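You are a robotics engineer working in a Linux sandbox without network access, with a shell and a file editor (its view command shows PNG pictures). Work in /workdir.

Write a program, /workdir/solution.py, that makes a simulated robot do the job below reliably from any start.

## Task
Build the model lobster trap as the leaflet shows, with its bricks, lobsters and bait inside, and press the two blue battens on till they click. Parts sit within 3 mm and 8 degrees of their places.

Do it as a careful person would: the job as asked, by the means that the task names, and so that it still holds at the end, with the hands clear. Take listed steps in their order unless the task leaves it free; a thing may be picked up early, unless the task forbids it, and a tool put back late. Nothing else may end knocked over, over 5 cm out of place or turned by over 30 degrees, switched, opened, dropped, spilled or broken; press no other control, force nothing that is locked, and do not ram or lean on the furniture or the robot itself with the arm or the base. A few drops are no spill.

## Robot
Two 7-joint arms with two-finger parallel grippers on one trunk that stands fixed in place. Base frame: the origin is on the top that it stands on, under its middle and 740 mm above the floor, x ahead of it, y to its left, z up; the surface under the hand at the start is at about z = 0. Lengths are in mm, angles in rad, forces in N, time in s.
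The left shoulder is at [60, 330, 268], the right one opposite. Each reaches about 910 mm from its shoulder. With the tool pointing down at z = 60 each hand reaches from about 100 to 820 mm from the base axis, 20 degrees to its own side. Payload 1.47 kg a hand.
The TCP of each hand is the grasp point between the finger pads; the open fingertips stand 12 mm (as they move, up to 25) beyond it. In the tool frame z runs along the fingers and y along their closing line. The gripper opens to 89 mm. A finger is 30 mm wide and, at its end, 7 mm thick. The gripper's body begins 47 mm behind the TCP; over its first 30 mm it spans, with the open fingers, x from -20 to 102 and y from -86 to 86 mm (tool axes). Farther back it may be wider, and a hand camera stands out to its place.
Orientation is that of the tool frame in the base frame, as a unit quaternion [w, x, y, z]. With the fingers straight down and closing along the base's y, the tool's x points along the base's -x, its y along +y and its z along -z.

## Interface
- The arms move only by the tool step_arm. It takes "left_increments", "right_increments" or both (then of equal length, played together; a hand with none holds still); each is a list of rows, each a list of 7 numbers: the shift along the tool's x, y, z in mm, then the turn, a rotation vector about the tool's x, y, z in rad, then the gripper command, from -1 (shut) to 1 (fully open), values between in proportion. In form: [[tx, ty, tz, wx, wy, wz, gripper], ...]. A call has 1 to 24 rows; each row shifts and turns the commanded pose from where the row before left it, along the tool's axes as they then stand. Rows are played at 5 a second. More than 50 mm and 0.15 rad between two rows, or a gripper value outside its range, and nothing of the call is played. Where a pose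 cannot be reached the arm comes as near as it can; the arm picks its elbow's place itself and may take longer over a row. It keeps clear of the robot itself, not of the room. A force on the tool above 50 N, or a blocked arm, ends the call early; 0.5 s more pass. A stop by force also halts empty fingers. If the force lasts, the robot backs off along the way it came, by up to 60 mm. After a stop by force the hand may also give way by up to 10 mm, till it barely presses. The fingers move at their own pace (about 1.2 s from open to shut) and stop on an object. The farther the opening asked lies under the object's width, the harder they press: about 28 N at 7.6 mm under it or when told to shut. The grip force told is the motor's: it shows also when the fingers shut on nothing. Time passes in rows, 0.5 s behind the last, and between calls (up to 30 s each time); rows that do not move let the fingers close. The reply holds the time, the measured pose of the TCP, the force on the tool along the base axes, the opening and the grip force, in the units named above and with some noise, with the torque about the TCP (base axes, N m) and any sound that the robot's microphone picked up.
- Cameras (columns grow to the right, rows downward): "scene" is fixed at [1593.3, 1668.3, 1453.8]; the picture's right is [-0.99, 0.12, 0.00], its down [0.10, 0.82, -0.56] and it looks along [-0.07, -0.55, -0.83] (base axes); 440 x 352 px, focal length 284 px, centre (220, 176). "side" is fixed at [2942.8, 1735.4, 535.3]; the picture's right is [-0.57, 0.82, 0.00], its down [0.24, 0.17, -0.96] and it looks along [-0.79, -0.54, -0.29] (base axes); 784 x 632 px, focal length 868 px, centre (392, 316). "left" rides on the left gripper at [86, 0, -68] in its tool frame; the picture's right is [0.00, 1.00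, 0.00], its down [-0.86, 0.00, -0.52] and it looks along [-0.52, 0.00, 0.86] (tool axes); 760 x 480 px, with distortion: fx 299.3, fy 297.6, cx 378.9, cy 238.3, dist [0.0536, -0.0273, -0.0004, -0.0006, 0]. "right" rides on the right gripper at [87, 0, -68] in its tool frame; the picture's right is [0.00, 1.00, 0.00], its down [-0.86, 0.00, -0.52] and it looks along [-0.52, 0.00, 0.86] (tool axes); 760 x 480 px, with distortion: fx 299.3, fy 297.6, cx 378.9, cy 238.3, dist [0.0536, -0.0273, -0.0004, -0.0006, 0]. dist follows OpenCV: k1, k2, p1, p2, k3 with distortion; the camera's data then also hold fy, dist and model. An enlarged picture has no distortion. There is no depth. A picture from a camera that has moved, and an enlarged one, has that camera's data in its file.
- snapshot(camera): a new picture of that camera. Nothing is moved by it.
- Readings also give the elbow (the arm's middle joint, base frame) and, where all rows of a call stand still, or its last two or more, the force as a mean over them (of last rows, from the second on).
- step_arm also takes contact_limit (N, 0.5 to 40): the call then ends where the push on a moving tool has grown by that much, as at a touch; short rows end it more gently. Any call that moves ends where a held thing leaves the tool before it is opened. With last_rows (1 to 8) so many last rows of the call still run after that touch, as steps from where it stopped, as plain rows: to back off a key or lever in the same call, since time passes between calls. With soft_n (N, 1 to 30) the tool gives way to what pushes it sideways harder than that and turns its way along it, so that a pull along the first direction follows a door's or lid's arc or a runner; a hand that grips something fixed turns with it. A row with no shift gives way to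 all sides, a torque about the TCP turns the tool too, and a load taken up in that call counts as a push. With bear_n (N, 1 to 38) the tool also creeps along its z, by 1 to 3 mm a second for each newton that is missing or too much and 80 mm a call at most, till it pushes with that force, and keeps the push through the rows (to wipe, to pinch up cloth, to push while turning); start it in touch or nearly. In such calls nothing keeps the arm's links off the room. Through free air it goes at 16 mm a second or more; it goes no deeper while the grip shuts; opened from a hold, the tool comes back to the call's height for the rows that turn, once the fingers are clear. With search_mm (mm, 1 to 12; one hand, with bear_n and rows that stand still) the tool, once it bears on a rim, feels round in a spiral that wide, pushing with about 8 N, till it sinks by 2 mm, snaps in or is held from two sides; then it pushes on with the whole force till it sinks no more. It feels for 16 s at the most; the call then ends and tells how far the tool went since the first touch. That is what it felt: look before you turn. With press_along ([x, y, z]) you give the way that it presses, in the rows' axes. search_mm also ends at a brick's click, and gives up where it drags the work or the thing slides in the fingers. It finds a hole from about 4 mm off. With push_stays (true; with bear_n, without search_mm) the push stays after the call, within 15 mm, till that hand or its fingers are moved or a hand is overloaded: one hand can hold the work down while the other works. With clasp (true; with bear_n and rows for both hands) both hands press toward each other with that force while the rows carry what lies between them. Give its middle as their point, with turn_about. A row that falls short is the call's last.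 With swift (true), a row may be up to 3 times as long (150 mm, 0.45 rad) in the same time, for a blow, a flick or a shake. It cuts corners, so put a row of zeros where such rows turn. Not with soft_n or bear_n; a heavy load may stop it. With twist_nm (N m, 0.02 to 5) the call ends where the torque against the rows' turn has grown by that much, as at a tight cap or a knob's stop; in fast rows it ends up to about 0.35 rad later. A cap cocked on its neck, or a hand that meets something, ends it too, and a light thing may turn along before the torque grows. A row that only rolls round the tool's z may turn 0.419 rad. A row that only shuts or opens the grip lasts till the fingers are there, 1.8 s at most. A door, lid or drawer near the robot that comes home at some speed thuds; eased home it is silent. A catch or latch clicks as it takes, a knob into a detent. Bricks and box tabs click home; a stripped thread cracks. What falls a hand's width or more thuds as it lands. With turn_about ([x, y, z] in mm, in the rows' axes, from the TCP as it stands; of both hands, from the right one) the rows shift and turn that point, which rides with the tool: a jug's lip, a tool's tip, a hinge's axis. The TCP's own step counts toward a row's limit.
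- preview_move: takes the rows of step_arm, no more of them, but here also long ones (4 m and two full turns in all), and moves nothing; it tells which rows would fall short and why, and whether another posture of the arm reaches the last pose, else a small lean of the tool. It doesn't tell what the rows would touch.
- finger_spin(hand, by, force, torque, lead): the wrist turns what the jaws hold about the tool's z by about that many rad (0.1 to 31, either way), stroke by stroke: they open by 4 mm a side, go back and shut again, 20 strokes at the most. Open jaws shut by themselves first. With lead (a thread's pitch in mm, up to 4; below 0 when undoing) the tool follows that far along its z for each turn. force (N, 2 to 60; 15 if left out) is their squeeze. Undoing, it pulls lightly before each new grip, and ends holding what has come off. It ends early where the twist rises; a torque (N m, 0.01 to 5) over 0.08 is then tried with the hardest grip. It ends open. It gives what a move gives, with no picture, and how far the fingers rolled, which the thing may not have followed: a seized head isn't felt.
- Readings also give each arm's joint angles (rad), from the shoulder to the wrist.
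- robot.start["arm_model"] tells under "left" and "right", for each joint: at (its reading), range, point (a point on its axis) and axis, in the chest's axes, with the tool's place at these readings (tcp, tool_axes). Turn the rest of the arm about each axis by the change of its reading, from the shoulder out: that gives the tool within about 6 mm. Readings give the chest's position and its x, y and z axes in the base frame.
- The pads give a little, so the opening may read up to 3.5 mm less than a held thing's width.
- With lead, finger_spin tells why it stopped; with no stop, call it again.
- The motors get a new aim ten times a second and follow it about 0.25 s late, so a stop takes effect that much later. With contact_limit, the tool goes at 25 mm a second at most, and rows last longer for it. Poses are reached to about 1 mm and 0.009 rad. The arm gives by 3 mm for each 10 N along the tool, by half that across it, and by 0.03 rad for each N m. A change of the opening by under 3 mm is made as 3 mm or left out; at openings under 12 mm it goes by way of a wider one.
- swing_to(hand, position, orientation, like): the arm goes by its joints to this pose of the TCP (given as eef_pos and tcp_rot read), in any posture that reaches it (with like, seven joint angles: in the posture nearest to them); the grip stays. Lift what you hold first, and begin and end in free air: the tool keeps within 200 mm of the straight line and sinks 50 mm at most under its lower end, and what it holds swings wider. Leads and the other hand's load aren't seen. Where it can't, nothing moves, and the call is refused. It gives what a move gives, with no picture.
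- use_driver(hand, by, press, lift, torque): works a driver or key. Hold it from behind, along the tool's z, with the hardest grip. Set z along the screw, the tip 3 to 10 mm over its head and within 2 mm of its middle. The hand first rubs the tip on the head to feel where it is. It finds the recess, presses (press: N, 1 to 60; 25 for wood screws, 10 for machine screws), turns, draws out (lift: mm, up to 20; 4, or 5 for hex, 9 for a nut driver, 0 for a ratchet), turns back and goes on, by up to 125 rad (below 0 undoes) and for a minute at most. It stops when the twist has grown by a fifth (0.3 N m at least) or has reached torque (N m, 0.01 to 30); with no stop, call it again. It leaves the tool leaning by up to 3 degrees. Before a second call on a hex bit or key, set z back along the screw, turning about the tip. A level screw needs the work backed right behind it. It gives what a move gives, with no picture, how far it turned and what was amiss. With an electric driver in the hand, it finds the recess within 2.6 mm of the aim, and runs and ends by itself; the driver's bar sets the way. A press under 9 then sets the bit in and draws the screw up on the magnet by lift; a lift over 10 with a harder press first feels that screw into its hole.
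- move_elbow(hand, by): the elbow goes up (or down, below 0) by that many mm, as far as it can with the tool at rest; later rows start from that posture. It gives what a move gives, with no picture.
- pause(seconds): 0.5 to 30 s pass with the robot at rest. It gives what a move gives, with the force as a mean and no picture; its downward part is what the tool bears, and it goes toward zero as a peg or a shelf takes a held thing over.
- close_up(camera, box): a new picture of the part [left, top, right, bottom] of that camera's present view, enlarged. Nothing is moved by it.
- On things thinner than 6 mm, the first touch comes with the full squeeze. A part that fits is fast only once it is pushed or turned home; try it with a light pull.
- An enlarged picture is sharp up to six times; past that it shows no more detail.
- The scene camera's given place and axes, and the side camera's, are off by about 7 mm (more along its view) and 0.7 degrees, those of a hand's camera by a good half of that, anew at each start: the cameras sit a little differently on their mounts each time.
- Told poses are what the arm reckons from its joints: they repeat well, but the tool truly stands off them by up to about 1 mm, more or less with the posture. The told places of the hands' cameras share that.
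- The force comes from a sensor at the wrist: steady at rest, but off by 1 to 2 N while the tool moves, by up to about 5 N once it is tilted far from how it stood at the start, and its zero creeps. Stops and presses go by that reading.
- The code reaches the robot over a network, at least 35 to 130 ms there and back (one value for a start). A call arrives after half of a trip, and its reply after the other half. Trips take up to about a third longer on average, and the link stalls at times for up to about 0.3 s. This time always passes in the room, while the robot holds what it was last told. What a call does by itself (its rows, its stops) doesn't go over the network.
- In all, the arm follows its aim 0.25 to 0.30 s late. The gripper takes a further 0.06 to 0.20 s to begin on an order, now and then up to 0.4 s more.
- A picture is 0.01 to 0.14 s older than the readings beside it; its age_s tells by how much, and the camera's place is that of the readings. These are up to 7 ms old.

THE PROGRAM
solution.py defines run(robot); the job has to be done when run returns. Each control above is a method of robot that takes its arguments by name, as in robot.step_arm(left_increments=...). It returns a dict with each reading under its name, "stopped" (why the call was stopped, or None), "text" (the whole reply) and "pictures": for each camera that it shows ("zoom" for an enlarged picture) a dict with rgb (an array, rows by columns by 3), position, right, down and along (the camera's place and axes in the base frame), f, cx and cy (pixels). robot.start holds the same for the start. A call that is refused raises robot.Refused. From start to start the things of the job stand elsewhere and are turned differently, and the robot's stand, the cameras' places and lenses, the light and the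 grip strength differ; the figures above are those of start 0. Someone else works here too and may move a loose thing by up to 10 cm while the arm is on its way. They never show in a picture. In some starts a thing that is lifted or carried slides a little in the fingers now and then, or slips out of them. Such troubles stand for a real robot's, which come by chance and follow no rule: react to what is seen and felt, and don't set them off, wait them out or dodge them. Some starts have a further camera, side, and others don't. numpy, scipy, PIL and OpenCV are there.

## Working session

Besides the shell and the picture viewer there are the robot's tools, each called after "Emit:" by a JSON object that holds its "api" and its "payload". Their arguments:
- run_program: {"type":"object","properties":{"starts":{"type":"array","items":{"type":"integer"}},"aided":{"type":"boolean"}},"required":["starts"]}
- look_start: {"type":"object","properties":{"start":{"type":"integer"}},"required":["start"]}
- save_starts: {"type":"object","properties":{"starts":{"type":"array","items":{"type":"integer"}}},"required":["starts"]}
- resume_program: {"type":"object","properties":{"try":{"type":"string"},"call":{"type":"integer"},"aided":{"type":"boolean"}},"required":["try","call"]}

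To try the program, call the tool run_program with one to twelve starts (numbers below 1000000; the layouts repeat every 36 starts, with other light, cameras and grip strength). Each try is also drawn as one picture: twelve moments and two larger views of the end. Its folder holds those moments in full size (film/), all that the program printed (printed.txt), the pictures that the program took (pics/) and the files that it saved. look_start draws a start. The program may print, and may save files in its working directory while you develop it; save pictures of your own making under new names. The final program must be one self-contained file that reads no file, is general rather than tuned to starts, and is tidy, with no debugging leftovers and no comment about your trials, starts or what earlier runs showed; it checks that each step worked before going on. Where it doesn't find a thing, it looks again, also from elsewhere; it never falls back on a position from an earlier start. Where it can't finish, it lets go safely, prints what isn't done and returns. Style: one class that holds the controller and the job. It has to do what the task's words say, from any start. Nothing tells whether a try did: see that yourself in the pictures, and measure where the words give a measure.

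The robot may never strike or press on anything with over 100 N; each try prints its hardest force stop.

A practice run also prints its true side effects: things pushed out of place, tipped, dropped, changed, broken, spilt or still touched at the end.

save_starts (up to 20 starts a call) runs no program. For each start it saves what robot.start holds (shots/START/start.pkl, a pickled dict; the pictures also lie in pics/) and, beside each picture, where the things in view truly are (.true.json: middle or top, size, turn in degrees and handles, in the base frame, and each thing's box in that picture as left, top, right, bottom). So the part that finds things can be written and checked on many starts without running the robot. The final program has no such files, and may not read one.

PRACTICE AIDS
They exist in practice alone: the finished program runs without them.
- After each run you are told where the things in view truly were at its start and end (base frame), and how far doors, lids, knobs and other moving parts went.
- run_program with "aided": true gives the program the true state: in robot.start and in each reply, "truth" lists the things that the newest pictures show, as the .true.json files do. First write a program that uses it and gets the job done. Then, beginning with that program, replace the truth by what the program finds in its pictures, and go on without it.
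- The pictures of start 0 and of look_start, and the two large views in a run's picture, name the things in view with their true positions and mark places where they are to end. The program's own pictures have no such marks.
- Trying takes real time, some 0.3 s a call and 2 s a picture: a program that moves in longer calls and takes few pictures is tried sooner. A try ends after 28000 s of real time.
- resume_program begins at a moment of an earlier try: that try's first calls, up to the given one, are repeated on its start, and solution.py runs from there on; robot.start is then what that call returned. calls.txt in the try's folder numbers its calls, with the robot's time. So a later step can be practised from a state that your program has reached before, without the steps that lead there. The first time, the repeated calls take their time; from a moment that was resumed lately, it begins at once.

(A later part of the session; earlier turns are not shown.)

```bash
cd /workdir && sed -n 1,300p src/d_sight.py
```

```text
# ---------------------------------------------------------------- pictures

# the hue (degrees) and saturation of each colour in glaring light, at its palest and at its deepest; then their spread
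COLOURS = {"wood": ((50, 0.15), (35, 0.35), (33, 0.88), 0.05), "buoy": ((50, 0.3), (45, 0.55), (48, 0.95), 0.045),
           "bead": ((11, 0.16), (20, 0.62), (27, 0.93), 0.035), "brick": ((10, 0.32), (11, 0.55), (18, 0.88), 0.035),
           "lobster": ((0, 0.3), (1, 0.45), (8, 0.93), 0.045), "batten": ((210, 0.45), (210, 0.55), (210, 0.9), 0.07),
           "tray": ((140, 0.15), (140, 0.22), (145, 0.4), 0.07), "table": ((210, 0.15), (210, 0.22), (210, 0.35), 0.07),
           "paper": ((0, 0), (0, 0), (50, 0.1), 0.06)}
GLARE = 225
TABLE_CHROMA = (-0.18, 0.16)  # log(red / green), log(blue / green)


def view_of(picture, blockers):
    """An undistorted picture with its camera; blockers are bodies (shape, pose, growth) that may stand in the way."""
    told = pose(picture["position"], upright(np.transpose([picture[axis] for axis in ("right", "down", "along")])))
    smooth = cv2.GaussianBlur(picture["rgb"].astype(np.float32), (0, 0), 0.9)
    return Record(smooth=smooth, told=told, pose=told, f=picture["f"], blockers=blockers, maps={}, cast=np.zeros(2),
                  centre=np.array([picture["cx"], picture["cy"]]) - 0.5)


def edge_field(smooth):
    """The strength of edges times the cosine and the sine of twice their normal's direction."""
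    root = np.sqrt(smooth + 20)
    gx, gy = (cv2.Sobel(root, cv2.CV_32F, *order, scale=0.125) for order in ((1, 0), (0, 1)))
    cosine, sine = (gx * gx - gy * gy) @ np.ones(3, np.float32), (gx * gy) @ np.full(3, 2, np.float32)
    return cv2.merge([cosine, sine]) / (np.hypot(cosine, sine) + 0.12)[..., None]


def edge_map(view, level):
    """The view's edge field, blurred and shrunk by two to the power of level."""
    if level not in view.maps:
        view.maps[level] = cv2.pyrDown(edge_map(view, level - 1)) if level else edge_field(view.smooth)
    return view.maps[level]


def colour_cast(views):
    """By how much a camera shifts the chroma, judged from the table's."""
    pixels = np.log(np.vstack([view.smooth[::8, ::8].reshape(-1, 3) for view in views]) + 6)
    pixels, cast = pixels[:, ::2] - pixels[:, 1:2] - TABLE_CHROMA, np.zeros(2)
    for _ in range(25):
        weights = np.exp(-0.5 * np.minimum(((pixels - cast) ** 2).sum(1) / 0.06 ** 2, 60))
        cast = weights @ pixels / weights.sum()
    return np.clip(cast, -0.2, 0.2)


@lru_cache(maxsize=None)
def colour_table(colours):
    """How likely (0 to 255) each hue and saturation is to be one of the colours, without glare and with it."""
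    def shade(hue, saturation):
        return saturation * np.exp(1j * np.radians(hue))

    shades, likely = shade(np.arange(361)[:, None, None], np.linspace(0, 1, 101)[:, None]), {}
    for name, (glaring, pale, deep, spread) in COLOURS.items():
        distances = [np.abs(shades - np.linspace(shade(*pale), shade(*end), 30)).min(2) for end in (deep, glaring)]
        likely[name] = np.exp(-0.5 * (np.minimum.accumulate(distances) / spread) ** 2)
    return np.uint8(255 * np.minimum(sum(map(likely.get, colours)) / (np.max(list(likely.values()), 0) + 0.003), 1))


def colour_map(view, colours):
    """How likely (0 to 255) each pixel is to have one of the colours."""
    if colours not in view.maps:
        balanced = (view.smooth + 6) * np.exp(-np.insert(view.cast, 1, 0), dtype=np.float32)
        hue, saturation, value = cv2.split(cv2.cvtColor(balanced, cv2.COLOR_RGB2HSV))
        view.maps[colours] = colour_table(colours)[np.int32(value > GLARE), np.int32(hue + 0.5), np.int32(100 * saturation + 0.5)]
    return view.maps[colours]


def sample(image, pixels):
    return cv2.remap(image, np.asarray(pixels, np.float32), None, cv2.INTER_LINEAR, borderMode=cv2.BORDER_REPLICATE)


def project(view, points):
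    """Pixels and depths of points in the base frame."""
    local = (points - view.pose[:3, 3]) @ view.pose[:3, :3]
    depth = np.maximum(local[..., 2], 1.0)
    return local[..., :2] / depth[..., None] * view.f + view.centre, depth


def in_picture(view, points):
    pixels, depth = project(view, points)
    return ((pixels > 5) & (pixels < np.array(view.smooth.shape[1::-1]) - 6)).all(-1) & (depth > 20)


def hidden(eye, points, bodies):
    """Which points lie behind or inside one of the bodies, given as (shape, pose, growth)."""
    def passing(start, rays, middle, reach):
        nearest = np.clip(rays @ (middle - start) / (rays * rays).sum(1), 0, 1)
        return ((start - middle + rays * nearest[:, None]) ** 2).sum(1) < reach ** 2

    result = np.zeros(len(points), bool)
    for form, where, growth in bodies:
        start, rays = apply(invert(where), eye), (points - eye) @ where[:3, :3]
        index = np.flatnonzero(~result & passing(start, rays, form.middle, form.radius + 2 * abs(growth)))
        for part in form.solids if len(index) else ():
            height = part.planes[:, :3] @ start + part.planes[:, 3] - growth
            slope = part.planes[:, :3] @ rays[index].T
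            cut = -height[:, None] / np.where(np.abs(slope) < 1e-9, 1e-9, slope)
            enter, leave = np.where(slope <= -1e-9, cut, 0).max(0), np.where(slope <= -1e-9, 1, cut).min(0)
            result[index] |= np.maximum(enter, 0) < np.minimum(leave, 1)
    return result


def facing_edges(form, eye):
    """The edge points of a shape that would show from a place in its own frame."""
    towards = eye - form.edges[:, :3]
    first, second = ((towards * form.edges[:, k:k + 3]).sum(1) > 0 for k in (6, 9))
    return np.flatnonzero(np.where(form.edges[:, 12] > 0, first | second, first ^ second))


def mouths(edges):
    """Edge points, with the rims of holes raised to their faces."""
    return edges[:, :3] + edges[:, 6:9] * edges[:, 13:]


def visible_edges(view, form, where, others, most):
    """Indices of the edge points that the view shows, up to about the number given."""
    eye = view.pose[:3, 3]
    index = facing_edges(form, apply(invert(where), eye))
    index = thinned(index[in_picture(view, apply(where, form.edges[index, :3]))], 2 * most)
    bodies = [(form, where, -0.25)] + others + view.blockers
    return index[~hidden(eye, apply(where, mouths(form.edges[index])), bodies)]


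def visible_inner(view, form, where, others):
    """The points inside a shape at which the view should show its colour."""
    points = apply(where, form.inner)
    return form.inner[in_picture(view, points) & ~hidden(view.pose[:3, 3], points, others + view.blockers)]


def pixel_slopes(view, where, local):
    """The pixels of a body's points, their depths, and how the pixels move with a twist of the body."""
    pixels, depth = project(view, apply(where, local))
    lens = np.concatenate([np.tile(np.eye(2) * view.f, (len(local), 1, 1)), (view.centre - pixels)[..., None]], 2)
    by_shift = lens / depth[:, None, None] @ view.pose[:3, :3].T @ where[:3, :3]
    return pixels, depth, np.concatenate([by_shift, np.cross(local[:, None], by_shift)], 2)


def edge_normals(slopes, edges):
    return unit((slopes[..., :3] @ edges[:, 3:6, None])[:, ::-1, 0]) * (-1, 1)


def doubled(normals):
    return np.c_[normals[:, 0] ** 2 - normals[:, 1] ** 2, 2 * normals[:, 0] * normals[:, 1]].astype(np.float32)


# ---------------------------------------------------------------- fitting shapes to pictures

def evened(slopes):
    """Weights that favour the few edge points which alone pin down some way of moving."""
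    lever = (slopes @ np.linalg.inv(slopes.T @ slopes + np.diag([3.0] * 3 + [3e3] * 3)) * slopes).sum(1)
    return 0.5 + 0.5 * lever / max(lever.mean(), 1e-9)


def pose_scores(form, where, twists, views, others, blur):
    """How well edges and colour agree with the views for each twist of a pose; blur is in mm."""
    edge, tint, edge_count, tint_count = 0, 0, 30, 10
    twists = twists.astype(np.float32)
    for view in views:
        edges = form.edges[visible_edges(view, form, where, others, 700 // (len(views) + 1))]
        if len(edges):
            pixels, depth, slopes = pixel_slopes(view, where, edges[:, :3])
            normals = edge_normals(slopes, edges)
            weights = evened((normals[:, None] @ slopes)[:, 0] * depth[:, None] / view.f)
            level = int(np.clip(np.rint(np.log2(blur * view.f / np.median(depth))), 0, 5))
            moved = (twists @ slopes.reshape(-1, 6).T.astype(np.float32) + pixels.ravel()) / 2 ** level
            field = sample(edge_map(view, level), moved.reshape(len(twists), -1, 2))
            edge = edge + field.reshape(len(twists), -1) @ (doubled(normals) * weights[:, None]).ravel()
            edge_count += len(edges)
        inner = thinned(visible_inner(view, form, where, others), 60)
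        if len(inner):
            pixels, _, slopes = pixel_slopes(view, where, inner)
            moved = (twists @ slopes.reshape(-1, 6).T + pixels.ravel()).reshape(len(twists), -1, 2)
            tint = tint + sample(colour_map(view, form.colours), moved).sum(1) / 255
            tint_count += len(inner)
    return np.zeros(len(twists)) + edge / edge_count + 0.4 * tint / tint_count


def search_pose(form, start, views, others, sigma):
    """The best pose found by ever narrower random draws; sigma maps normal draws to twists of the start."""
    rng = np.random.default_rng(0)
    extent = np.linalg.norm(sigma[:3]) + 0.5 * form.radius * np.linalg.norm(sigma[3:])
    rounds = int(np.clip(np.log(max(extent, 0.1) / 0.5) / np.log(1.7), 1, 8))
    where, parents, offset = start, np.zeros((1, 6)), np.zeros(6)
    for stage in range(rounds):
        scale = 1.3 / 1.7 ** stage
        count = 900 if stage == 0 else 400
        draws = np.vstack([parents, parents[np.arange(count) % len(parents)] + scale * rng.normal(size=(count, 6))])
        scores = pose_scores(form, where, (draws - offset) @ sigma.T, views, others, 0.1 * extent * scale)
        parents = draws[np.argsort(0.003 * (draws ** 2).sum(1) - scores)[:max(3, 14 - 3 * stage)]]
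        where, offset = twisted(where, sigma @ (parents[0] - offset)), parents[0]
    return where


def nearest_edges(view, colours, pixels, normals, spread):
    """For each edge point, the offset in pixels to the likeliest edge in the picture, and that edge's merit."""
    reach = int(np.clip(2.5 * np.median(spread), 3, 40))
    steps = np.arange(-reach - 2, reach + 3)
    across = pixels[:, None] + normals[:, None] * steps[None, :, None]
    along = normals[:, None, ::-1] * (-1, 1)
    colour = sum(sample(view.smooth, across + along * k) for k in (-1.5, 0, 1.5)) / 3
    change = np.linalg.norm(colour[:, 2:] - colour[:, :-2], axis=2)
    strength = change / (2 * np.sqrt(colour.mean((1, 2))[:, None] + 20))
    left, middle, right = strength[:, :-2], strength[:, 1:-1], strength[:, 2:]
    tint = sample(colour_map(view, colours), across) / 255
    merit = np.where((middle >= left) & (middle > right) & (middle > 0.25), middle / (middle + 0.8), 0)
    merit = merit * (0.15 + 0.85 * np.maximum(tint[:, :-4], tint[:, 4:]))
    offset = steps[2:-2] + 0.5 * (right - left) / np.maximum(2 * middle - left - right, 1e-6)
    best = (merit * np.exp(-0.5 * np.minimum((offset / spread[:, None]) ** 2, 50))).argmax(1)
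    rows = np.arange(len(best))
    return np.where(merit[rows, best] > 0, offset[rows, best], 0), merit[rows, best]


def edge_equations(view, form, where, index, spread_mm):
    """Misses (mm) of a shape's edges in a view, their weights, and their slopes for a twist of the shape."""
    edges = form.edges[index]
    pixels, depth, slopes = pixel_slopes(view, where, edges[:, :3])
    normals, scale = edge_normals(slopes, edges), view.f / depth
    spread = np.maximum(spread_mm * scale, 0.8)
    offset, merit = nearest_edges(view, form.colours, pixels, normals, spread)
    weight = merit / (1 + (offset / spread) ** 2) ** 2 / (0.3 ** 2 + (0.6 / scale) ** 2)
    return Record(miss=offset / scale, weight=weight, slope=(normals[:, None] @ slopes)[:, 0] / scale[:, None],
                  found=np.minimum(merit / 0.4, 1) * (np.abs(offset) < np.maximum(0.6 * scale, 1.1)))


def fit_pose(form, start, views, others, sigma):
    """Moves a shape onto its edges in the views, from a start whose doubt is sigma (as in search_pose).

    Gives the pose, the share of visible edges found, their number, the share of its colour, and the weight of
    the evidence for twists of the pose.
    """
    where, evidence, found = search_pose(form, start, views, others, sigma), np.zeros((6, 6)), np.zeros(0)
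    trust = np.linalg.inv(sigma @ sigma.T + np.diag([1e-6] * 3 + [1e-10] * 3))
    for stage, spread in enumerate((1.0, 0.8, 0.6, 0.5, 0.4, 0.35)):
        if stage % 3 == 0:
            indices = [visible_edges(view, form, where, others, 1600 // (len(views) + 1)) for view in views]
        sets = [edge_equations(view, form, where, index, spread) for view, index in zip(views, indices) if len(index)]
        if sets:
            evidence = sum((e.slope.T * e.weight) @ e.slope for e in sets) / 6
            pull = trust @ twist_between(where, start) + sum((e.slope.T * e.weight) @ e.miss for e in sets) / 6
            where = twisted(where, np.linalg.solve(trust + evidence, pull))
            found = np.concatenate([e.found * evened(e.slope) for e in sets])
    inner = [(view, apply(where, visible_inner(view, form, where, others))) for view in views]
    tint = [value for view, points in inner if len(points)
            for value in sample(colour_map(view, form.colours), project(view, points)[0][None])[0]]
    return Record(pose=where, share=found.sum() / (len(found) + 5), count=len(found),
                  tint=np.mean(tint) / 255 if tint else 0.0, evidence=evidence)


def insight(form, where, eye, bodies):
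    """The weight of the evidence for twists of a shape's pose that a picture from a place would give."""
    local = apply(invert(where), eye)
    edges = form.edges[thinned(facing_edges(form, local), 80)]
    edges = edges[~hidden(eye, apply(where, mouths(edges)), bodies)]
    normals = unit(np.cross(edges[:, 3:6], edges[:, :3] - local))
    slopes = np.c_[normals, np.cross(edges[:, :3], normals)]
    return slopes.T @ slopes / (1 + np.linalg.norm(local) / 200) ** 2


def doubt(where, shift, rise, spin, tilt, about=None):
    """The sigma of a pose that is unsure sideways, in height, about the vertical and in tilt, round a point of it."""
    back = where[:3, :3].T
    sigma = np.zeros((6, 6))
    sigma[:3, :3], sigma[3:, 3:] = back * (shift, shift, rise), back * (tilt, tilt, spin)
    if about is not None:
        sigma[:3, 3:] = np.cross(about, sigma[3:, 3:].T).T
    return sigma


# ---------------------------------------------------------------- finding shapes on the table

CELL = 2.5


def free_pixels(view):
    """1 where no blocker stands before the camera."""
    height, width = view.smooth.shape[:2]
    if "free" not in view.maps:
        pixels = np.dstack(np.meshgrid(np.arange(4, width, 8), np.arange(4, height, 8)))
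        rays = np.c_[(pixels.reshape(-1, 2) - view.centre) / view.f, np.ones(pixels.size // 2)]
        free = ~hidden(view.pose[:3, 3], apply(view.pose, 300 * rays), view.blockers).reshape(pixels.shape[:2])
        view.maps["free"] = cv2.erode(free.astype(np.float32), None)
    return cv2.resize(view.maps["free"], (width, height))


def plan_view(views, area, z, colours):
    """Edge field and colour share of the level plane at z as the views agree on it, over the box round an area
    (a convex outline); columns run along x."""
    (x0, y0), (x1, y1) = area.min(0), area.max(0)
    size = int((x1 - x0) / CELL), int((y1 - y0) / CELL)
    total, weights = 0, 0.3
    for view in views:
        lens = np.array([[view.f, 0, view.centre[0]], [0, view.f, view.centre[1]], [0, 0, 1]])
        plane = lens @ invert(view.pose)[:3] @ np.array([[CELL, 0, x0], [0, CELL, y0], [0, 0, z], [0, 0, 1]])
        step = view.f * CELL / max(view.pose[2, 3] - z, 50)
        stack = cv2.merge([view.smooth, colour_map(view, colours) / np.float32(255)])
        stack, free = (cv2.warpPerspective(image, plane, size, flags=cv2.INTER_LINEAR | cv2.WARP_INVERSE_MAP)
                       for image in (cv2.blur(stack, (int(step) | 1,) * 2), free_pixels(view)))
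        ahead = plane[2, 0] * np.arange(size[0]) + plane[2, 1] * np.arange(size[1])[:, None] + plane[2, 2] > 50
```

```bash
cd /workdir && sed -n 301,600p src/d_sight.py
```

```text
        weight = cv2.erode(free * ahead, None)[..., None]
        total = total + weight * np.dstack([edge_field(np.ascontiguousarray(stack[..., :3])), stack[..., 3] - 0.5])
        weights = weights + weight
    return (total / weights).astype(np.float32)


def table_outline(views, area):
    """The outline of the table's top, a little widened."""
    top = (plan_view(views, area, 0, ("table", "tray"))[..., 2] > 0.1).astype(np.uint8)
    top = cv2.dilate(cv2.erode(top, np.ones((5, 5))), np.ones((17, 17)))
    _, labels, stats, _ = cv2.connectedComponentsWithStats(top)
    sizes = stats[1:, cv2.CC_STAT_AREA]
    cells = np.argwhere(np.isin(labels, 1 + np.flatnonzero(sizes > 0.15 * sizes.max(initial=0))))[:, ::-1]
    return area.min(0) + CELL * cv2.convexHull(np.float32(cells))[:, 0] if len(cells) else area


def top_view(form, rest):
    """What shows of a resting shape from above: level edges (place, normal), and points of its top."""
    eye = apply(rest, form.middle) + Z * 1e5
    edges = form.edges[facing_edges(form, apply(invert(rest), eye))]
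    for above, growth in ((0, -0.25), (20, 0.5)):
        edges = edges[~hidden(eye, apply(rest, mouths(edges)) + Z * above, [(form, rest, growth)])]
    tangents = edges[:, 3:6] @ rest[:3, :3].T
    level = np.abs(tangents[:, 2]) < 0.7
    ground = relief([(form, shifted(rest, Z * 100))], eye, form.radius, CELL, 0)
    top = np.c_[ground.corner + CELL * np.argwhere(ground.heights > 0), ground.heights[ground.heights > 0] - 100]
    return apply(rest, edges[level, :3]), unit(np.cross(Z, tangents[level])), top


def sightings(form, rest, period, views, area, most, blur):
    """Likely poses of a shape that lies as in rest, shifted and turned by up to a period, the best first."""
    points, normals, top = top_view(form, rest)
    level = np.median(points[:, 2]) if period else apply(rest, form.middle)[2]
    plan = cv2.GaussianBlur(plan_view(views, area, level, form.hue), (0, 0), blur)
    corner, middle = area.min(0), apply(rest, form.middle) * (1, 1, 0)
    inside = cv2.fillConvexPoly(np.zeros(plan.shape[:2], np.float32), ((area - corner) / CELL).astype(np.int32), 1)
    if ((plan[..., 2] + 0.5) * inside).max() < 0.3:
        return []
    reach = np.linalg.norm((points - middle)[:, :2], axis=1).max()
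    half = int(reach / CELL) + 3
    plan = cv2.copyMakeBorder(plan, half, half, half, half, cv2.BORDER_CONSTANT)
    found = []
    for yaw in np.linspace(0, period, int(period * reach / (7 * blur)) + 1, endpoint=False):
        spin = pose(yaw=yaw) @ pose(-middle)
        template = np.zeros((2 * half + 1, 2 * half + 1, 3), np.float32)
        for places, channels, values in ((points, slice(0, 2), doubled(normals @ spin[:3, :3].T)), (top, 2, 0.7)):
            columns, rows = np.rint(apply(spin, places)[:, :2] / CELL).astype(int).T + half
            np.add.at(template[..., channels], (rows, columns), values / len(places))
        score = cv2.matchTemplate(plan, template, cv2.TM_CCORR) * inside
        rows, columns = np.nonzero((score == cv2.dilate(score, np.ones((7, 7)))) & (score > 0.07))
        for k in np.argsort(-score[rows, columns])[:most]:
            place = (corner[0] + CELL * columns[k], corner[1] + CELL * rows[k], 0)
            found.append((score[rows[k], columns[k]], pose(place) @ spin @ rest))
    return sorted(found, key=lambda item: -item[0])


def pose_gap(sort, first, second):
    """How far (mm) a part's corners lie apart in two poses, in its nearest like turn."""
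    corners = sort.shape.corners * (0, 0, 1) if sort.round else sort.shape.corners
    return min(np.linalg.norm(apply(first @ flip, corners) - apply(second, corners), axis=1).max() for flip in sort.flips)


def overlap(form, where, bodies):
    """Whether a shape, without its pegs, runs well into one of the bodies."""
    points = np.vstack([form.inner, thinned(form.edges[:, :3], 300)])
    points = apply(where, points[points[:, 2] >= 0])
    for body, place, *_ in bodies:
        if np.linalg.norm(apply(place, body.middle) - apply(where, form.middle)) < body.radius + form.radius:
            depth = depth_in(body.solids, apply(invert(place), points))
            if (depth > 1.5).mean() > 0.02 or (depth > -2).mean() > 0.6:
                return True
    return False


def standing_doubt(sort, where, shift, loose):
    """The sigma of a thing on the table; a loose one may also lean."""
    spin = 0 if sort.round and abs(where[2, 2]) > 0.9 else min(1.3 * shift / sort.shape.radius, 0.2)
    rise, tilt = (4, min(7 / sort.shape.radius, 0.25)) if loose else (0.3, 0.004)
    return doubt(where, shift, rise, spin, tilt, sort.shape.middle)


def free_doubt(form, where, shift):
    """The sigma of a shape whose points may be off by about a distance in any way."""
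    sigma = np.diag(np.r_[np.full(3, shift), np.minimum(shift / spread_of(form), 0.25)])
    sigma[:3, 3:] = np.cross(form.middle, sigma[3:, 3:]).T
    return sigma


def held_doubt(sort, tool, held, slide, aside):
    """The sigma of a part that may have slid down between the pads, or aside; held is its pose in the tool's axes."""
    wobble = 0.04 if sort.name == "lobster" else 0.01
    pitch = max(slide, aside) * min(1.5 / sort.shape.radius, 0.025)
    ways = np.array([Z, tool[2, :3] * (1, 0, 1)]) * slide
    scales = np.diag([0, 0, 0, wobble, pitch, wobble])
    scales[:3, :3] = np.linalg.cholesky(np.diag([aside, 0.6, 0.5]) ** 2 + ways.T @ ways / 2)
    return doubt(held, 1, 1, 1, 1, invert(held)[:3, 3]) @ scales


def grade(fit):
    return fit.share + 0.4 * min(fit.tint, 1.5 * fit.share)


def settle(sort, fit, views, others):
    """A freely fitted part, refitted as lying in one of its resting ways where the views allow that."""
    middle, options = apply(fit.pose, sort.shape.middle), []
    for rest in sort.usual + sort.rests:
        for flip in sort.flips:
            axes = (fit.pose @ flip)[:3, :3]
            if sort.round and abs(rest[2, 2]) < 0.5:
                axes = axes @ turn(Z * (np.arctan2(axes[2, 1], axes[2, 0]) - np.arctan2(rest[2, 1], rest[2, 0])))
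            up = axes @ rest[2, :3]
            height = apply(rest, sort.shape.middle)[2]
            if up[2] > 0.97 and abs(height - middle[2]) < 4:
                axes = turn(unit(np.cross(up, Z)) * np.arccos(min(up[2], 1))) @ axes
                options.append((up[2], pose(np.r_[middle[:2], height] - axes @ sort.shape.middle, axes)))
    if options:
        start = max(options, key=lambda option: option[0])[1]
        flat = fit_pose(sort.shape, start, views, others, standing_doubt(sort, start, 1.5, False))
        if grade(flat) > grade(fit) - 0.04:
            return flat
    return fit


def locate(sort, count, views, area, others):
    """The best fits of up to count things of a sort that lie in a usual way and run into none of the other bodies."""
    form, starts = sort.shape, []
    blur, shift = (0.6, 3.5 if sort.round else 2.4) if sort.seats else (1.8, 13)
    for rest in sort.usual:
        upright_ = abs(rest[2, 2]) > 0.9
        mirrored = any(np.allclose((rest @ flip @ invert(rest))[:3, :3], turn(Z * np.pi), atol=0.01) for flip in sort.flips)
        period = 0 if sort.round and upright_ else np.pi if mirrored else 2 * np.pi
        picked = []
        for score, where in sightings(form, rest, period, views, area, 3 * count + 6, blur)[:300]:
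            if all(pose_gap(sort, where, earlier) > 8 + 0.1 * form.radius for _, earlier in picked):
                if not overlap(form, where, others):
                    picked.append((score, where))
                    if len(picked) == 2 * count + 2:
                        break
        starts += picked
    loose, fits = form.radius < 75 and form.colours != WOOD, []
    for _, where in sorted(starts, key=lambda start: -start[0])[:3 * count + 3]:
        fit = fit_pose(form, where, views, others, standing_doubt(sort, where, shift, loose))
        fits.append(settle(sort, fit, views, others) if loose else fit)
    return best_apart(form, fits, others)


def best_apart(form, fits, others):
    """The fits that run neither into the other bodies nor into better fits, the best first."""
    chosen = []
    for fit in sorted(fits, key=grade, reverse=True):
        if not overlap(form, fit.pose, others + [(form, earlier.pose) for earlier in chosen]):
            chosen.append(fit)
    return chosen


# ---------------------------------------------------------------- finding a part that has fallen

def unexplained(view, form, others):
    """A view's edge field and the share of a shape's colour, ever more shrunk, without what other bodies account for."""
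    kept, shaded = np.ones((2, *view.smooth.shape[:2]), np.float32)
    for body, where, _ in others:
        index = visible_edges(view, body, where, [each for each in others if each[1] is not where], 3000)
        pixels, depth = project(view, apply(where, body.edges[index, :3]))
        for pixel, radius in zip(np.rint(pixels).astype(int).tolist(), 2.2 * view.f / depth):
            cv2.circle(kept, pixel, int(radius + 0.5), 0, -1)
        for part in body.solids if set(body.colours) & set(form.colours) else ():
            pixels, depth = project(view, apply(where, part.corners))
            if depth.min() > 20:
                cv2.fillConvexPoly(shaded, cv2.convexHull(pixels.astype(np.int32)), 0.5)
    colour = colour_map(view, form.colours) * shaded * free_pixels(view) / 255
    maps = [np.dstack([edge_map(view, 0) * (kept * cv2.dilate(colour, np.ones((5, 5))))[..., None], colour])]
    for _ in range(5):
        maps.append(cv2.pyrDown(maps[-1]))
    return maps


def spread_of(form):
    """How far (mm) a shape's points move for a turn of one radian about each of its axes."""
    spread = form.edges[:, :3].var(0)
    return np.sqrt(spread.sum() - spread)


def spun(axes, vectors):
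    return axes @ Rotation.from_rotvec(vectors).as_matrix().astype(np.float32)


def come_to_rest(form, places, axes, ground, rng):
    """Lets copies of a shape tip over on a height map, their middles above the places. Gives middles and axes."""
    points = np.vstack([rng.permutation(form.corners)[:16], rng.permutation(form.edges[:, :3])[:int(form.radius / 3) + 16]])
    points, spread, rows = np.float32(points - form.middle), spread_of(form), np.arange(len(axes))
    offsets, heights = np.float32((places - ground.corner) / ground.step + 0.5), np.float32(ground.heights)
    lowest_z, lowest_axes = np.full(len(axes), np.inf), axes.copy()
    for step in 0.6 * spread.mean() * 0.7 ** np.arange(12):
        x, y, z = (axes[:, k] @ points.T for k in range(3))
        needed = heights[np.int32(x / ground.step + offsets[:, :1]), np.int32(y / ground.step + offsets[:, 1:])] - z
        support = needed.argmax(1)
        lower = needed[rows, support] < lowest_z
        lowest_z[lower], lowest_axes[lower] = needed[rows, support][lower], axes[lower]
        axes = spun(axes, step * unit(np.cross(points[support], axes[:, 2]) / spread) / np.maximum(spread, step))
    return np.float32(np.c_[places, lowest_z]), lowest_axes


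def rough_scores(form, middles, axes, views, maps, blur, most):
    """How well many poses of a shape agree with what is unexplained in the views; blur is in mm."""
    rng = np.random.default_rng(most)
    edges, inner = np.float32(rng.permutation(form.edges)[:most]), rng.permutation(form.inner)[:most // 4]
    points = np.float32(np.vstack([edges[:, :3], edges[:, :3] + edges[:, 3:6], inner]) - form.middle)
    edge, tint, edge_count, count = 0, 0, 0.1 * most, len(edges)
    for view, levels in zip(views, maps):
        eyes = ((np.float32(view.pose[:3, 3]) - middles)[:, None] @ axes)[:, 0]
        first, second = (eyes @ edges[:, k:k + 3].T > (points[:count] * edges[:, k:k + 3]).sum(1) for k in (6, 9))
        facing = np.where(edges[:, 12] > 0, first | second, first ^ second)
        back = np.float32(view.pose[:3, :3].T) @ axes
        x, y, z = (back[:, k] @ points.T - (back[:, k] * eyes).sum(1, keepdims=True) for k in range(3))
        x, y = x / z, y / z
        dx, dy = (each[:, count:2 * count] - each[:, :count] for each in (x, y))
        shrink = 2 ** int(np.clip(np.rint(np.log2(blur * view.f / np.median(z[:, 0]))), 0, 5))
        columns, rows = (np.delete(each, np.s_[count:2 * count], 1) * float(view.f / shrink) + float(centre / shrink)
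                         for each, centre in zip((x, y), view.centre))
        field = cv2.remap(levels[shrink.bit_length() - 1], columns, rows, cv2.INTER_LINEAR)
        along = (field[:, :count, 0] * (dy * dy - dx * dx) - 2 * field[:, :count, 1] * dx * dy) / (dx * dx + dy * dy + 1e-12)
        edge, edge_count, tint = edge + (along * facing).sum(1), edge_count + facing.sum(1), tint + field[:, count:, 2].mean(1)
    return edge / edge_count + 0.3 * tint / len(views)


def locate_fallen(sort, views, area, others):
    """The best fits of a part that lies in any way on the table or on the other bodies."""
    form, rng, count = sort.shape, np.random.default_rng(0), 12000
    low, high, blur = area.min(0), area.max(0), min(5, form.radius / 10)
    ground = relief([each[:2] for each in others], (low + high) / 2, (high - low).max() / 2 + form.radius + 30, 3, 1.5)
    maps = [unexplained(view, form, others) for view in views]

    def dropped(places):
        return come_to_rest(form, places, np.float32(Rotation.from_quat(rng.normal(size=(len(places), 4))).as_matrix()),
                            ground, rng)

    def ranked(batches, blur_, most):
        """The best of each set of like poses."""
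        order = np.argsort(-np.concatenate([rough_scores(form, *batch, views, maps, blur_, most) for batch in batches]))
        places, turned = (np.concatenate(each)[order[:count]] for each in zip(*batches))
        keys = np.rint(np.c_[places / (4 * blur), 3 * turned[..., 2], 3 * turned[..., 0] * (not sort.round)])
        best = np.sort(np.unique(keys, axis=0, return_index=True)[1])[:2000]
        return places[best], turned[best]

    middles, axes = ranked([dropped(rng.uniform(low, high, (count, 2))) for _ in range(int(np.prod(high - low) / 3e4) + 1)], 5, 48)
    middles, axes = ranked([(middles, axes), dropped(middles[np.arange(count) % 60, :2] + rng.uniform(-4, 4, (count, 2)))], blur, 240)
    for kept, step in ((400, blur), (200, 0.7 * blur), (100, 0.5 * blur), (60, 0.3 * blur), (40, 0.2 * blur)):
        parents = np.arange(count // 2) % min(kept, len(axes))
        shifts, turns = np.float32(rng.normal(size=(2, len(parents), 3)) * step * rng.random((len(parents), 1)))
        middles, axes = ranked([(middles[parents] + shifts, spun(axes[parents], turns / spread_of(form)))], 0.7 * step, 240)
    starts = []
    for middle, turned in zip(middles[:60], map(upright, axes)):
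        where = pose(middle - turned @ form.middle, turned)
        if all(pose_gap(sort, where, earlier) > 5 for earlier in starts):
            starts.append(where)
    fits = [fit_pose(form, where, views, others, free_doubt(form, where, 2)) for where in starts[:int(4 + 400 / form.radius)]]
    return best_apart(form, [settle(sort, fit, views, others) for fit in sorted(fits, key=grade)[-3:]], others)


def mount_errors(sights, floor):
    """The twists by which the two cameras sit off their told places, and the floor's pose.

    Sights are (hand, told camera pose, the floor's fit in that picture).
    """
    hands = sorted({hand for hand, _, _ in sights})
    weights = []
    for _, told, fit in sights:
        step = invert(fit.pose) @ told
        carry = np.block([[step[:3, :3], np.cross(step[:3, 3], step[:3, :3].T).T], [np.zeros((3, 3)), step[:3, :3]]])
        arm = carry * np.repeat([0.4, 0.0008], 3)
        weights.append(np.linalg.cholesky(np.linalg.inv(np.linalg.inv(fit.evidence + np.eye(6) * 1e-4) + arm @ arm.T)).T)

    def misses(values):
        mounts, place = dict(zip(hands, values[3:].reshape(-1, 6))), twisted(floor, np.r_[values[:2], 0, 0, 0, values[2]])
        rows = [weight @ twist_between(fit.pose, told @ invert(twisted(told, mounts[hand])) @ place)
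                for (hand, told, fit), weight in zip(sights, weights)]
        return np.concatenate(rows + [mount / np.repeat([4, 0.008], 3) / 2 for mount in mounts.values()])

    scales = np.r_[1, 1, 0.005, np.tile(np.repeat([1, 0.002], 3), len(hands))]
    values = least_squares(misses, np.zeros(len(scales)), x_scale=scales, loss="soft_l1").x
    return dict(zip(hands, values[3:].reshape(-1, 6))), twisted(floor, np.r_[values[:2], 0, 0, 0, values[2]])
```

```bash
cd /workdir && cat src/e_plan.py
```

```text
# ---------------------------------------------------------------- choosing how to hold a part

STEEPEST = np.radians(54)


def slack_opening(width):
    """The least opening that lets a part go."""
    return max(width + 5, 13)


@lru_cache(maxsize=None)
def holds_of(name):
    """The ways to hold a kind of part, in groups of one orientation: tool axes, TCP places and costs (part's frame),
    a few samples of the holds, and the sample that stands for each hold."""
    groups = []
    for way in KINDS[name].grips:
        tip, start = tip_depth(way.width), Y if way.axis[2] else Z
        for angle in np.arange(24) * np.pi / 12:
            for sign in SIDES:
                along = turn(way.axis * angle) @ start
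                axes = np.c_[np.cross(sign * way.axis, along), sign * way.axis, along]
                x, _, z = ((way.points - way.target) @ axes).T
                slide, depth = (a.ravel() for a in np.meshgrid(way.slides, np.arange(-4, 20.0)))
                under = (np.abs(x - slide[:, None]) < 15) & (z < depth[:, None] - 0.4) & (z > depth[:, None] - 40)
                cover = under.sum(1) / min(len(x), 150)
                good = (cover > 0.3) & (depth < z[np.abs(x) < 20].max() + 4.5)
                cost = 1.2 * (1 - np.minimum(under.sum(1) / under[good].sum(1).max(initial=1), 1)) + np.abs(slide) / 30
                places = way.target + np.c_[slide, 0 * slide, depth - tip] @ axes.T
                if good.any():
                    _, samples, sample_of = np.unique(np.rint(slide[good] / 27), return_index=True, return_inverse=True)
                    groups.append(Record(width=way.width, axes=axes, places=places[good], samples=samples, sample_of=sample_of,
                                         costs=(cost + way.width / 100 - 0.004 * depth)[good]))
    return groups


def like_poses(sort, where):
    """The poses in which a part would look the same."""
    if not sort.round:
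        return [where @ flip for flip in sort.flips]
    count = 12 if abs(where[2, 2]) > 0.9 else 2
    return [where @ pose(yaw=np.arctan2(where[2, 1], where[2, 0]) + 2 * np.pi * k / count) for k in range(count)]


def lowest(points, cell):
    """Of the points over each cell of the ground, the lowest."""
    points = points[np.argsort(points[:, 2])]
    return points[np.unique(np.floor(points[:, :2] / cell) @ (1, 1000), return_index=True)[1]]


def grounds_at(bodies, point):
    """Height maps round a point for fingers in a tight spot, for fingers with room, and for the rest of the hand."""
    return [relief(bodies, point, half, step, growth) for half, step, growth in ((120, 1, 1.2), (120, 1, 4.5), (300, 3, 7))]


def hand_room(grounds, width, axes, places):
    """For a hand at these places: whether it is free, and whether there is room to open wider."""
    fingers, rest = (lowest(points @ axes.T, cell) + places[:, None]
                     for points, cell in zip(hand_points(width, slack_opening(width)), (2.0, 6.0)))
    free = (headroom(grounds[0], fingers) > 1.4) & (headroom(grounds[2], rest) > 7)
    return free, headroom(grounds[1], fingers) > 1.4


def reach_costs(arm, tools, tall):
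    """The cost of having an arm at these tool poses and a little above them.
    Its links must keep off the tall balls, and its hand off the columns under the shoulders."""
    raised = tools.copy()
    raised[:, 2, 3] = np.maximum(tools[:, 2, 3] + 60, 200)
    joints, room, gap = clear_postures(arm, np.concatenate([tools, raised]), tall)
    room, gap = (each.reshape(2, -1).min(0) for each in (room, gap))
    aside = ball_gap(moved_balls(tools, HAND_BALLS), COLUMN_BALLS)
    across = np.maximum(0, -tools[:, 1, 3] * np.sign(arm.points[0, 1])) / 300
    costs = across + 0.6 * np.abs(joints[:len(tools), 2]) + 2 * np.maximum(0, 0.5 - room)
    costs += np.maximum(0, 1 - gap / 20) + np.maximum(0, 3 - gap / 3) + np.maximum(0, 2.5 - aside / 16)
    return np.where((room > 0.12) & (gap > -2) & (aside > 0), costs, np.inf)


def stance(sort, place, grounds, tall, arms, shunned, among=None):
    """One end of a transfer, where a part has a pose. It holds, for each hand and group of holds, each hold's cost
    at the best of the like poses and which pose that is. Shunned are tool poses that have failed."""
    poses, tried, tools = like_poses(sort, place), [], []
    for g, group in enumerate(holds_of(sort.name)):
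        for w, where in enumerate(poses) if among is None or any(g in costs for costs in among.costs.values()) else ():
            axes = where[:3, :3] @ group.axes
            tilt = np.arccos(np.clip(-axes[2, 2], -1, 1))
            if tilt < STEEPEST:
                places = apply(where, group.places)
                free, roomy = hand_room(grounds, group.width, axes, places)
                if free.any():
                    costs = np.where(free, np.where(roomy, 0, 0.3) + 1.2 * tilt, np.inf)
                    costs += sum(np.linalg.norm(places - tool[:3, 3], axis=1) < 7
                                 for tool in shunned if (axes * tool[:3, :3]).sum() > 2.95)
                    tried.append((g, w, costs, len(tools) + group.sample_of))
                    tools += [pose(each, axes) for each in places[group.samples]]
    result = {hand: {} for hand in arms}
    for hand, arm in arms.items() if tried else ():
        reach = reach_costs(arm, np.array(tools), tall)
        for g, w, costs, index in tried:
            best, which = result[hand].get(g, (np.inf, 0))
            result[hand][g] = np.minimum(best, costs + reach[index]), np.where(costs + reach[index] < best, w, which)
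    return Record(where=place, poses=poses, grounds=grounds, costs=result)


@lru_cache(maxsize=None)
def widest_opening(name, g, k):
    """How wide the fingers may open at a hold for the part's own sake; 0 if the hand would run into the part."""
    group, edges = holds_of(name)[g], KINDS[name].shape.edges
    points = apply(invert(pose(group.places[k], group.axes)), thinned(edges[:, :3], 900))
    least, wide = slack_opening(group.width), min(group.width + 10, OPEN)
    if depth_in(finger_solids(group.width, least), points).max() > 0.5 or \
            depth_in(body_solids(group.width) + CAMERA_SOLIDS, points).max() > -4:
        return 0
    return max(wide, least) if depth_in(finger_solids(wide, wide), points).max() < -2.5 else least


def transfers(sort, take, give, hands):
    """Ways to bring a part from one stance to another in one grip, the best first."""
    groups, ranked = holds_of(sort.name), []
    for hand in hands:
        for g in take.costs[hand].keys() & give.costs[hand].keys():
            costs = groups[g].costs + take.costs[hand][g][0] + give.costs[hand][g][0]
            ranked += [(costs[k], hand, g, k) for k in np.flatnonzero(np.isfinite(costs))]
    for cost, hand, g, k in sorted(ranked):
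        if widest_opening(sort.name, g, k):
            group, start = groups[g], take.poses[take.costs[hand][g][1][k]]
            hold = pose(group.places[k], group.axes)
            tool = start @ hold
            roomy = hand_room(take.grounds, group.width, tool[:3, :3], tool[None, :3, 3])[1][0]
            yield Record(cost=cost, hand=hand, hold=hold, width=group.width, flip=invert(take.where) @ start,
                         tool=tool, goal=give.poses[give.costs[hand][g][1][k]],
                         opening=widest_opening(sort.name, g, k) if roomy else slack_opening(group.width))


def hands_apart(first, second):
    """Whether the hand that ends one transfer in the air is clear of the hand that begins the next one."""
    step, opened = invert(first.goal @ first.hold) @ second.tool, slack_opening(first.width)
    points = np.vstack([thinned(part, 250) for part in hand_points(second.width, second.opening)])
    solids = finger_solids(first.width, opened) + body_solids(opened) + CAMERA_SOLIDS
    return step[2, 2] < 0.4 and depth_in(solids, apply(step, points)).max() < -10


def backed(tool, distance):
    """A tool pose, moved upward along the faces of the fingers."""
    across = tool[:3, 1]
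    return shifted(tool, distance * unit(Z - across * across[2]))


def placed(sort, axes, point):
    """The pose of a part that is turned so and has its middle at a point."""
    return pose(point - axes @ sort.shape.middle, axes)
```

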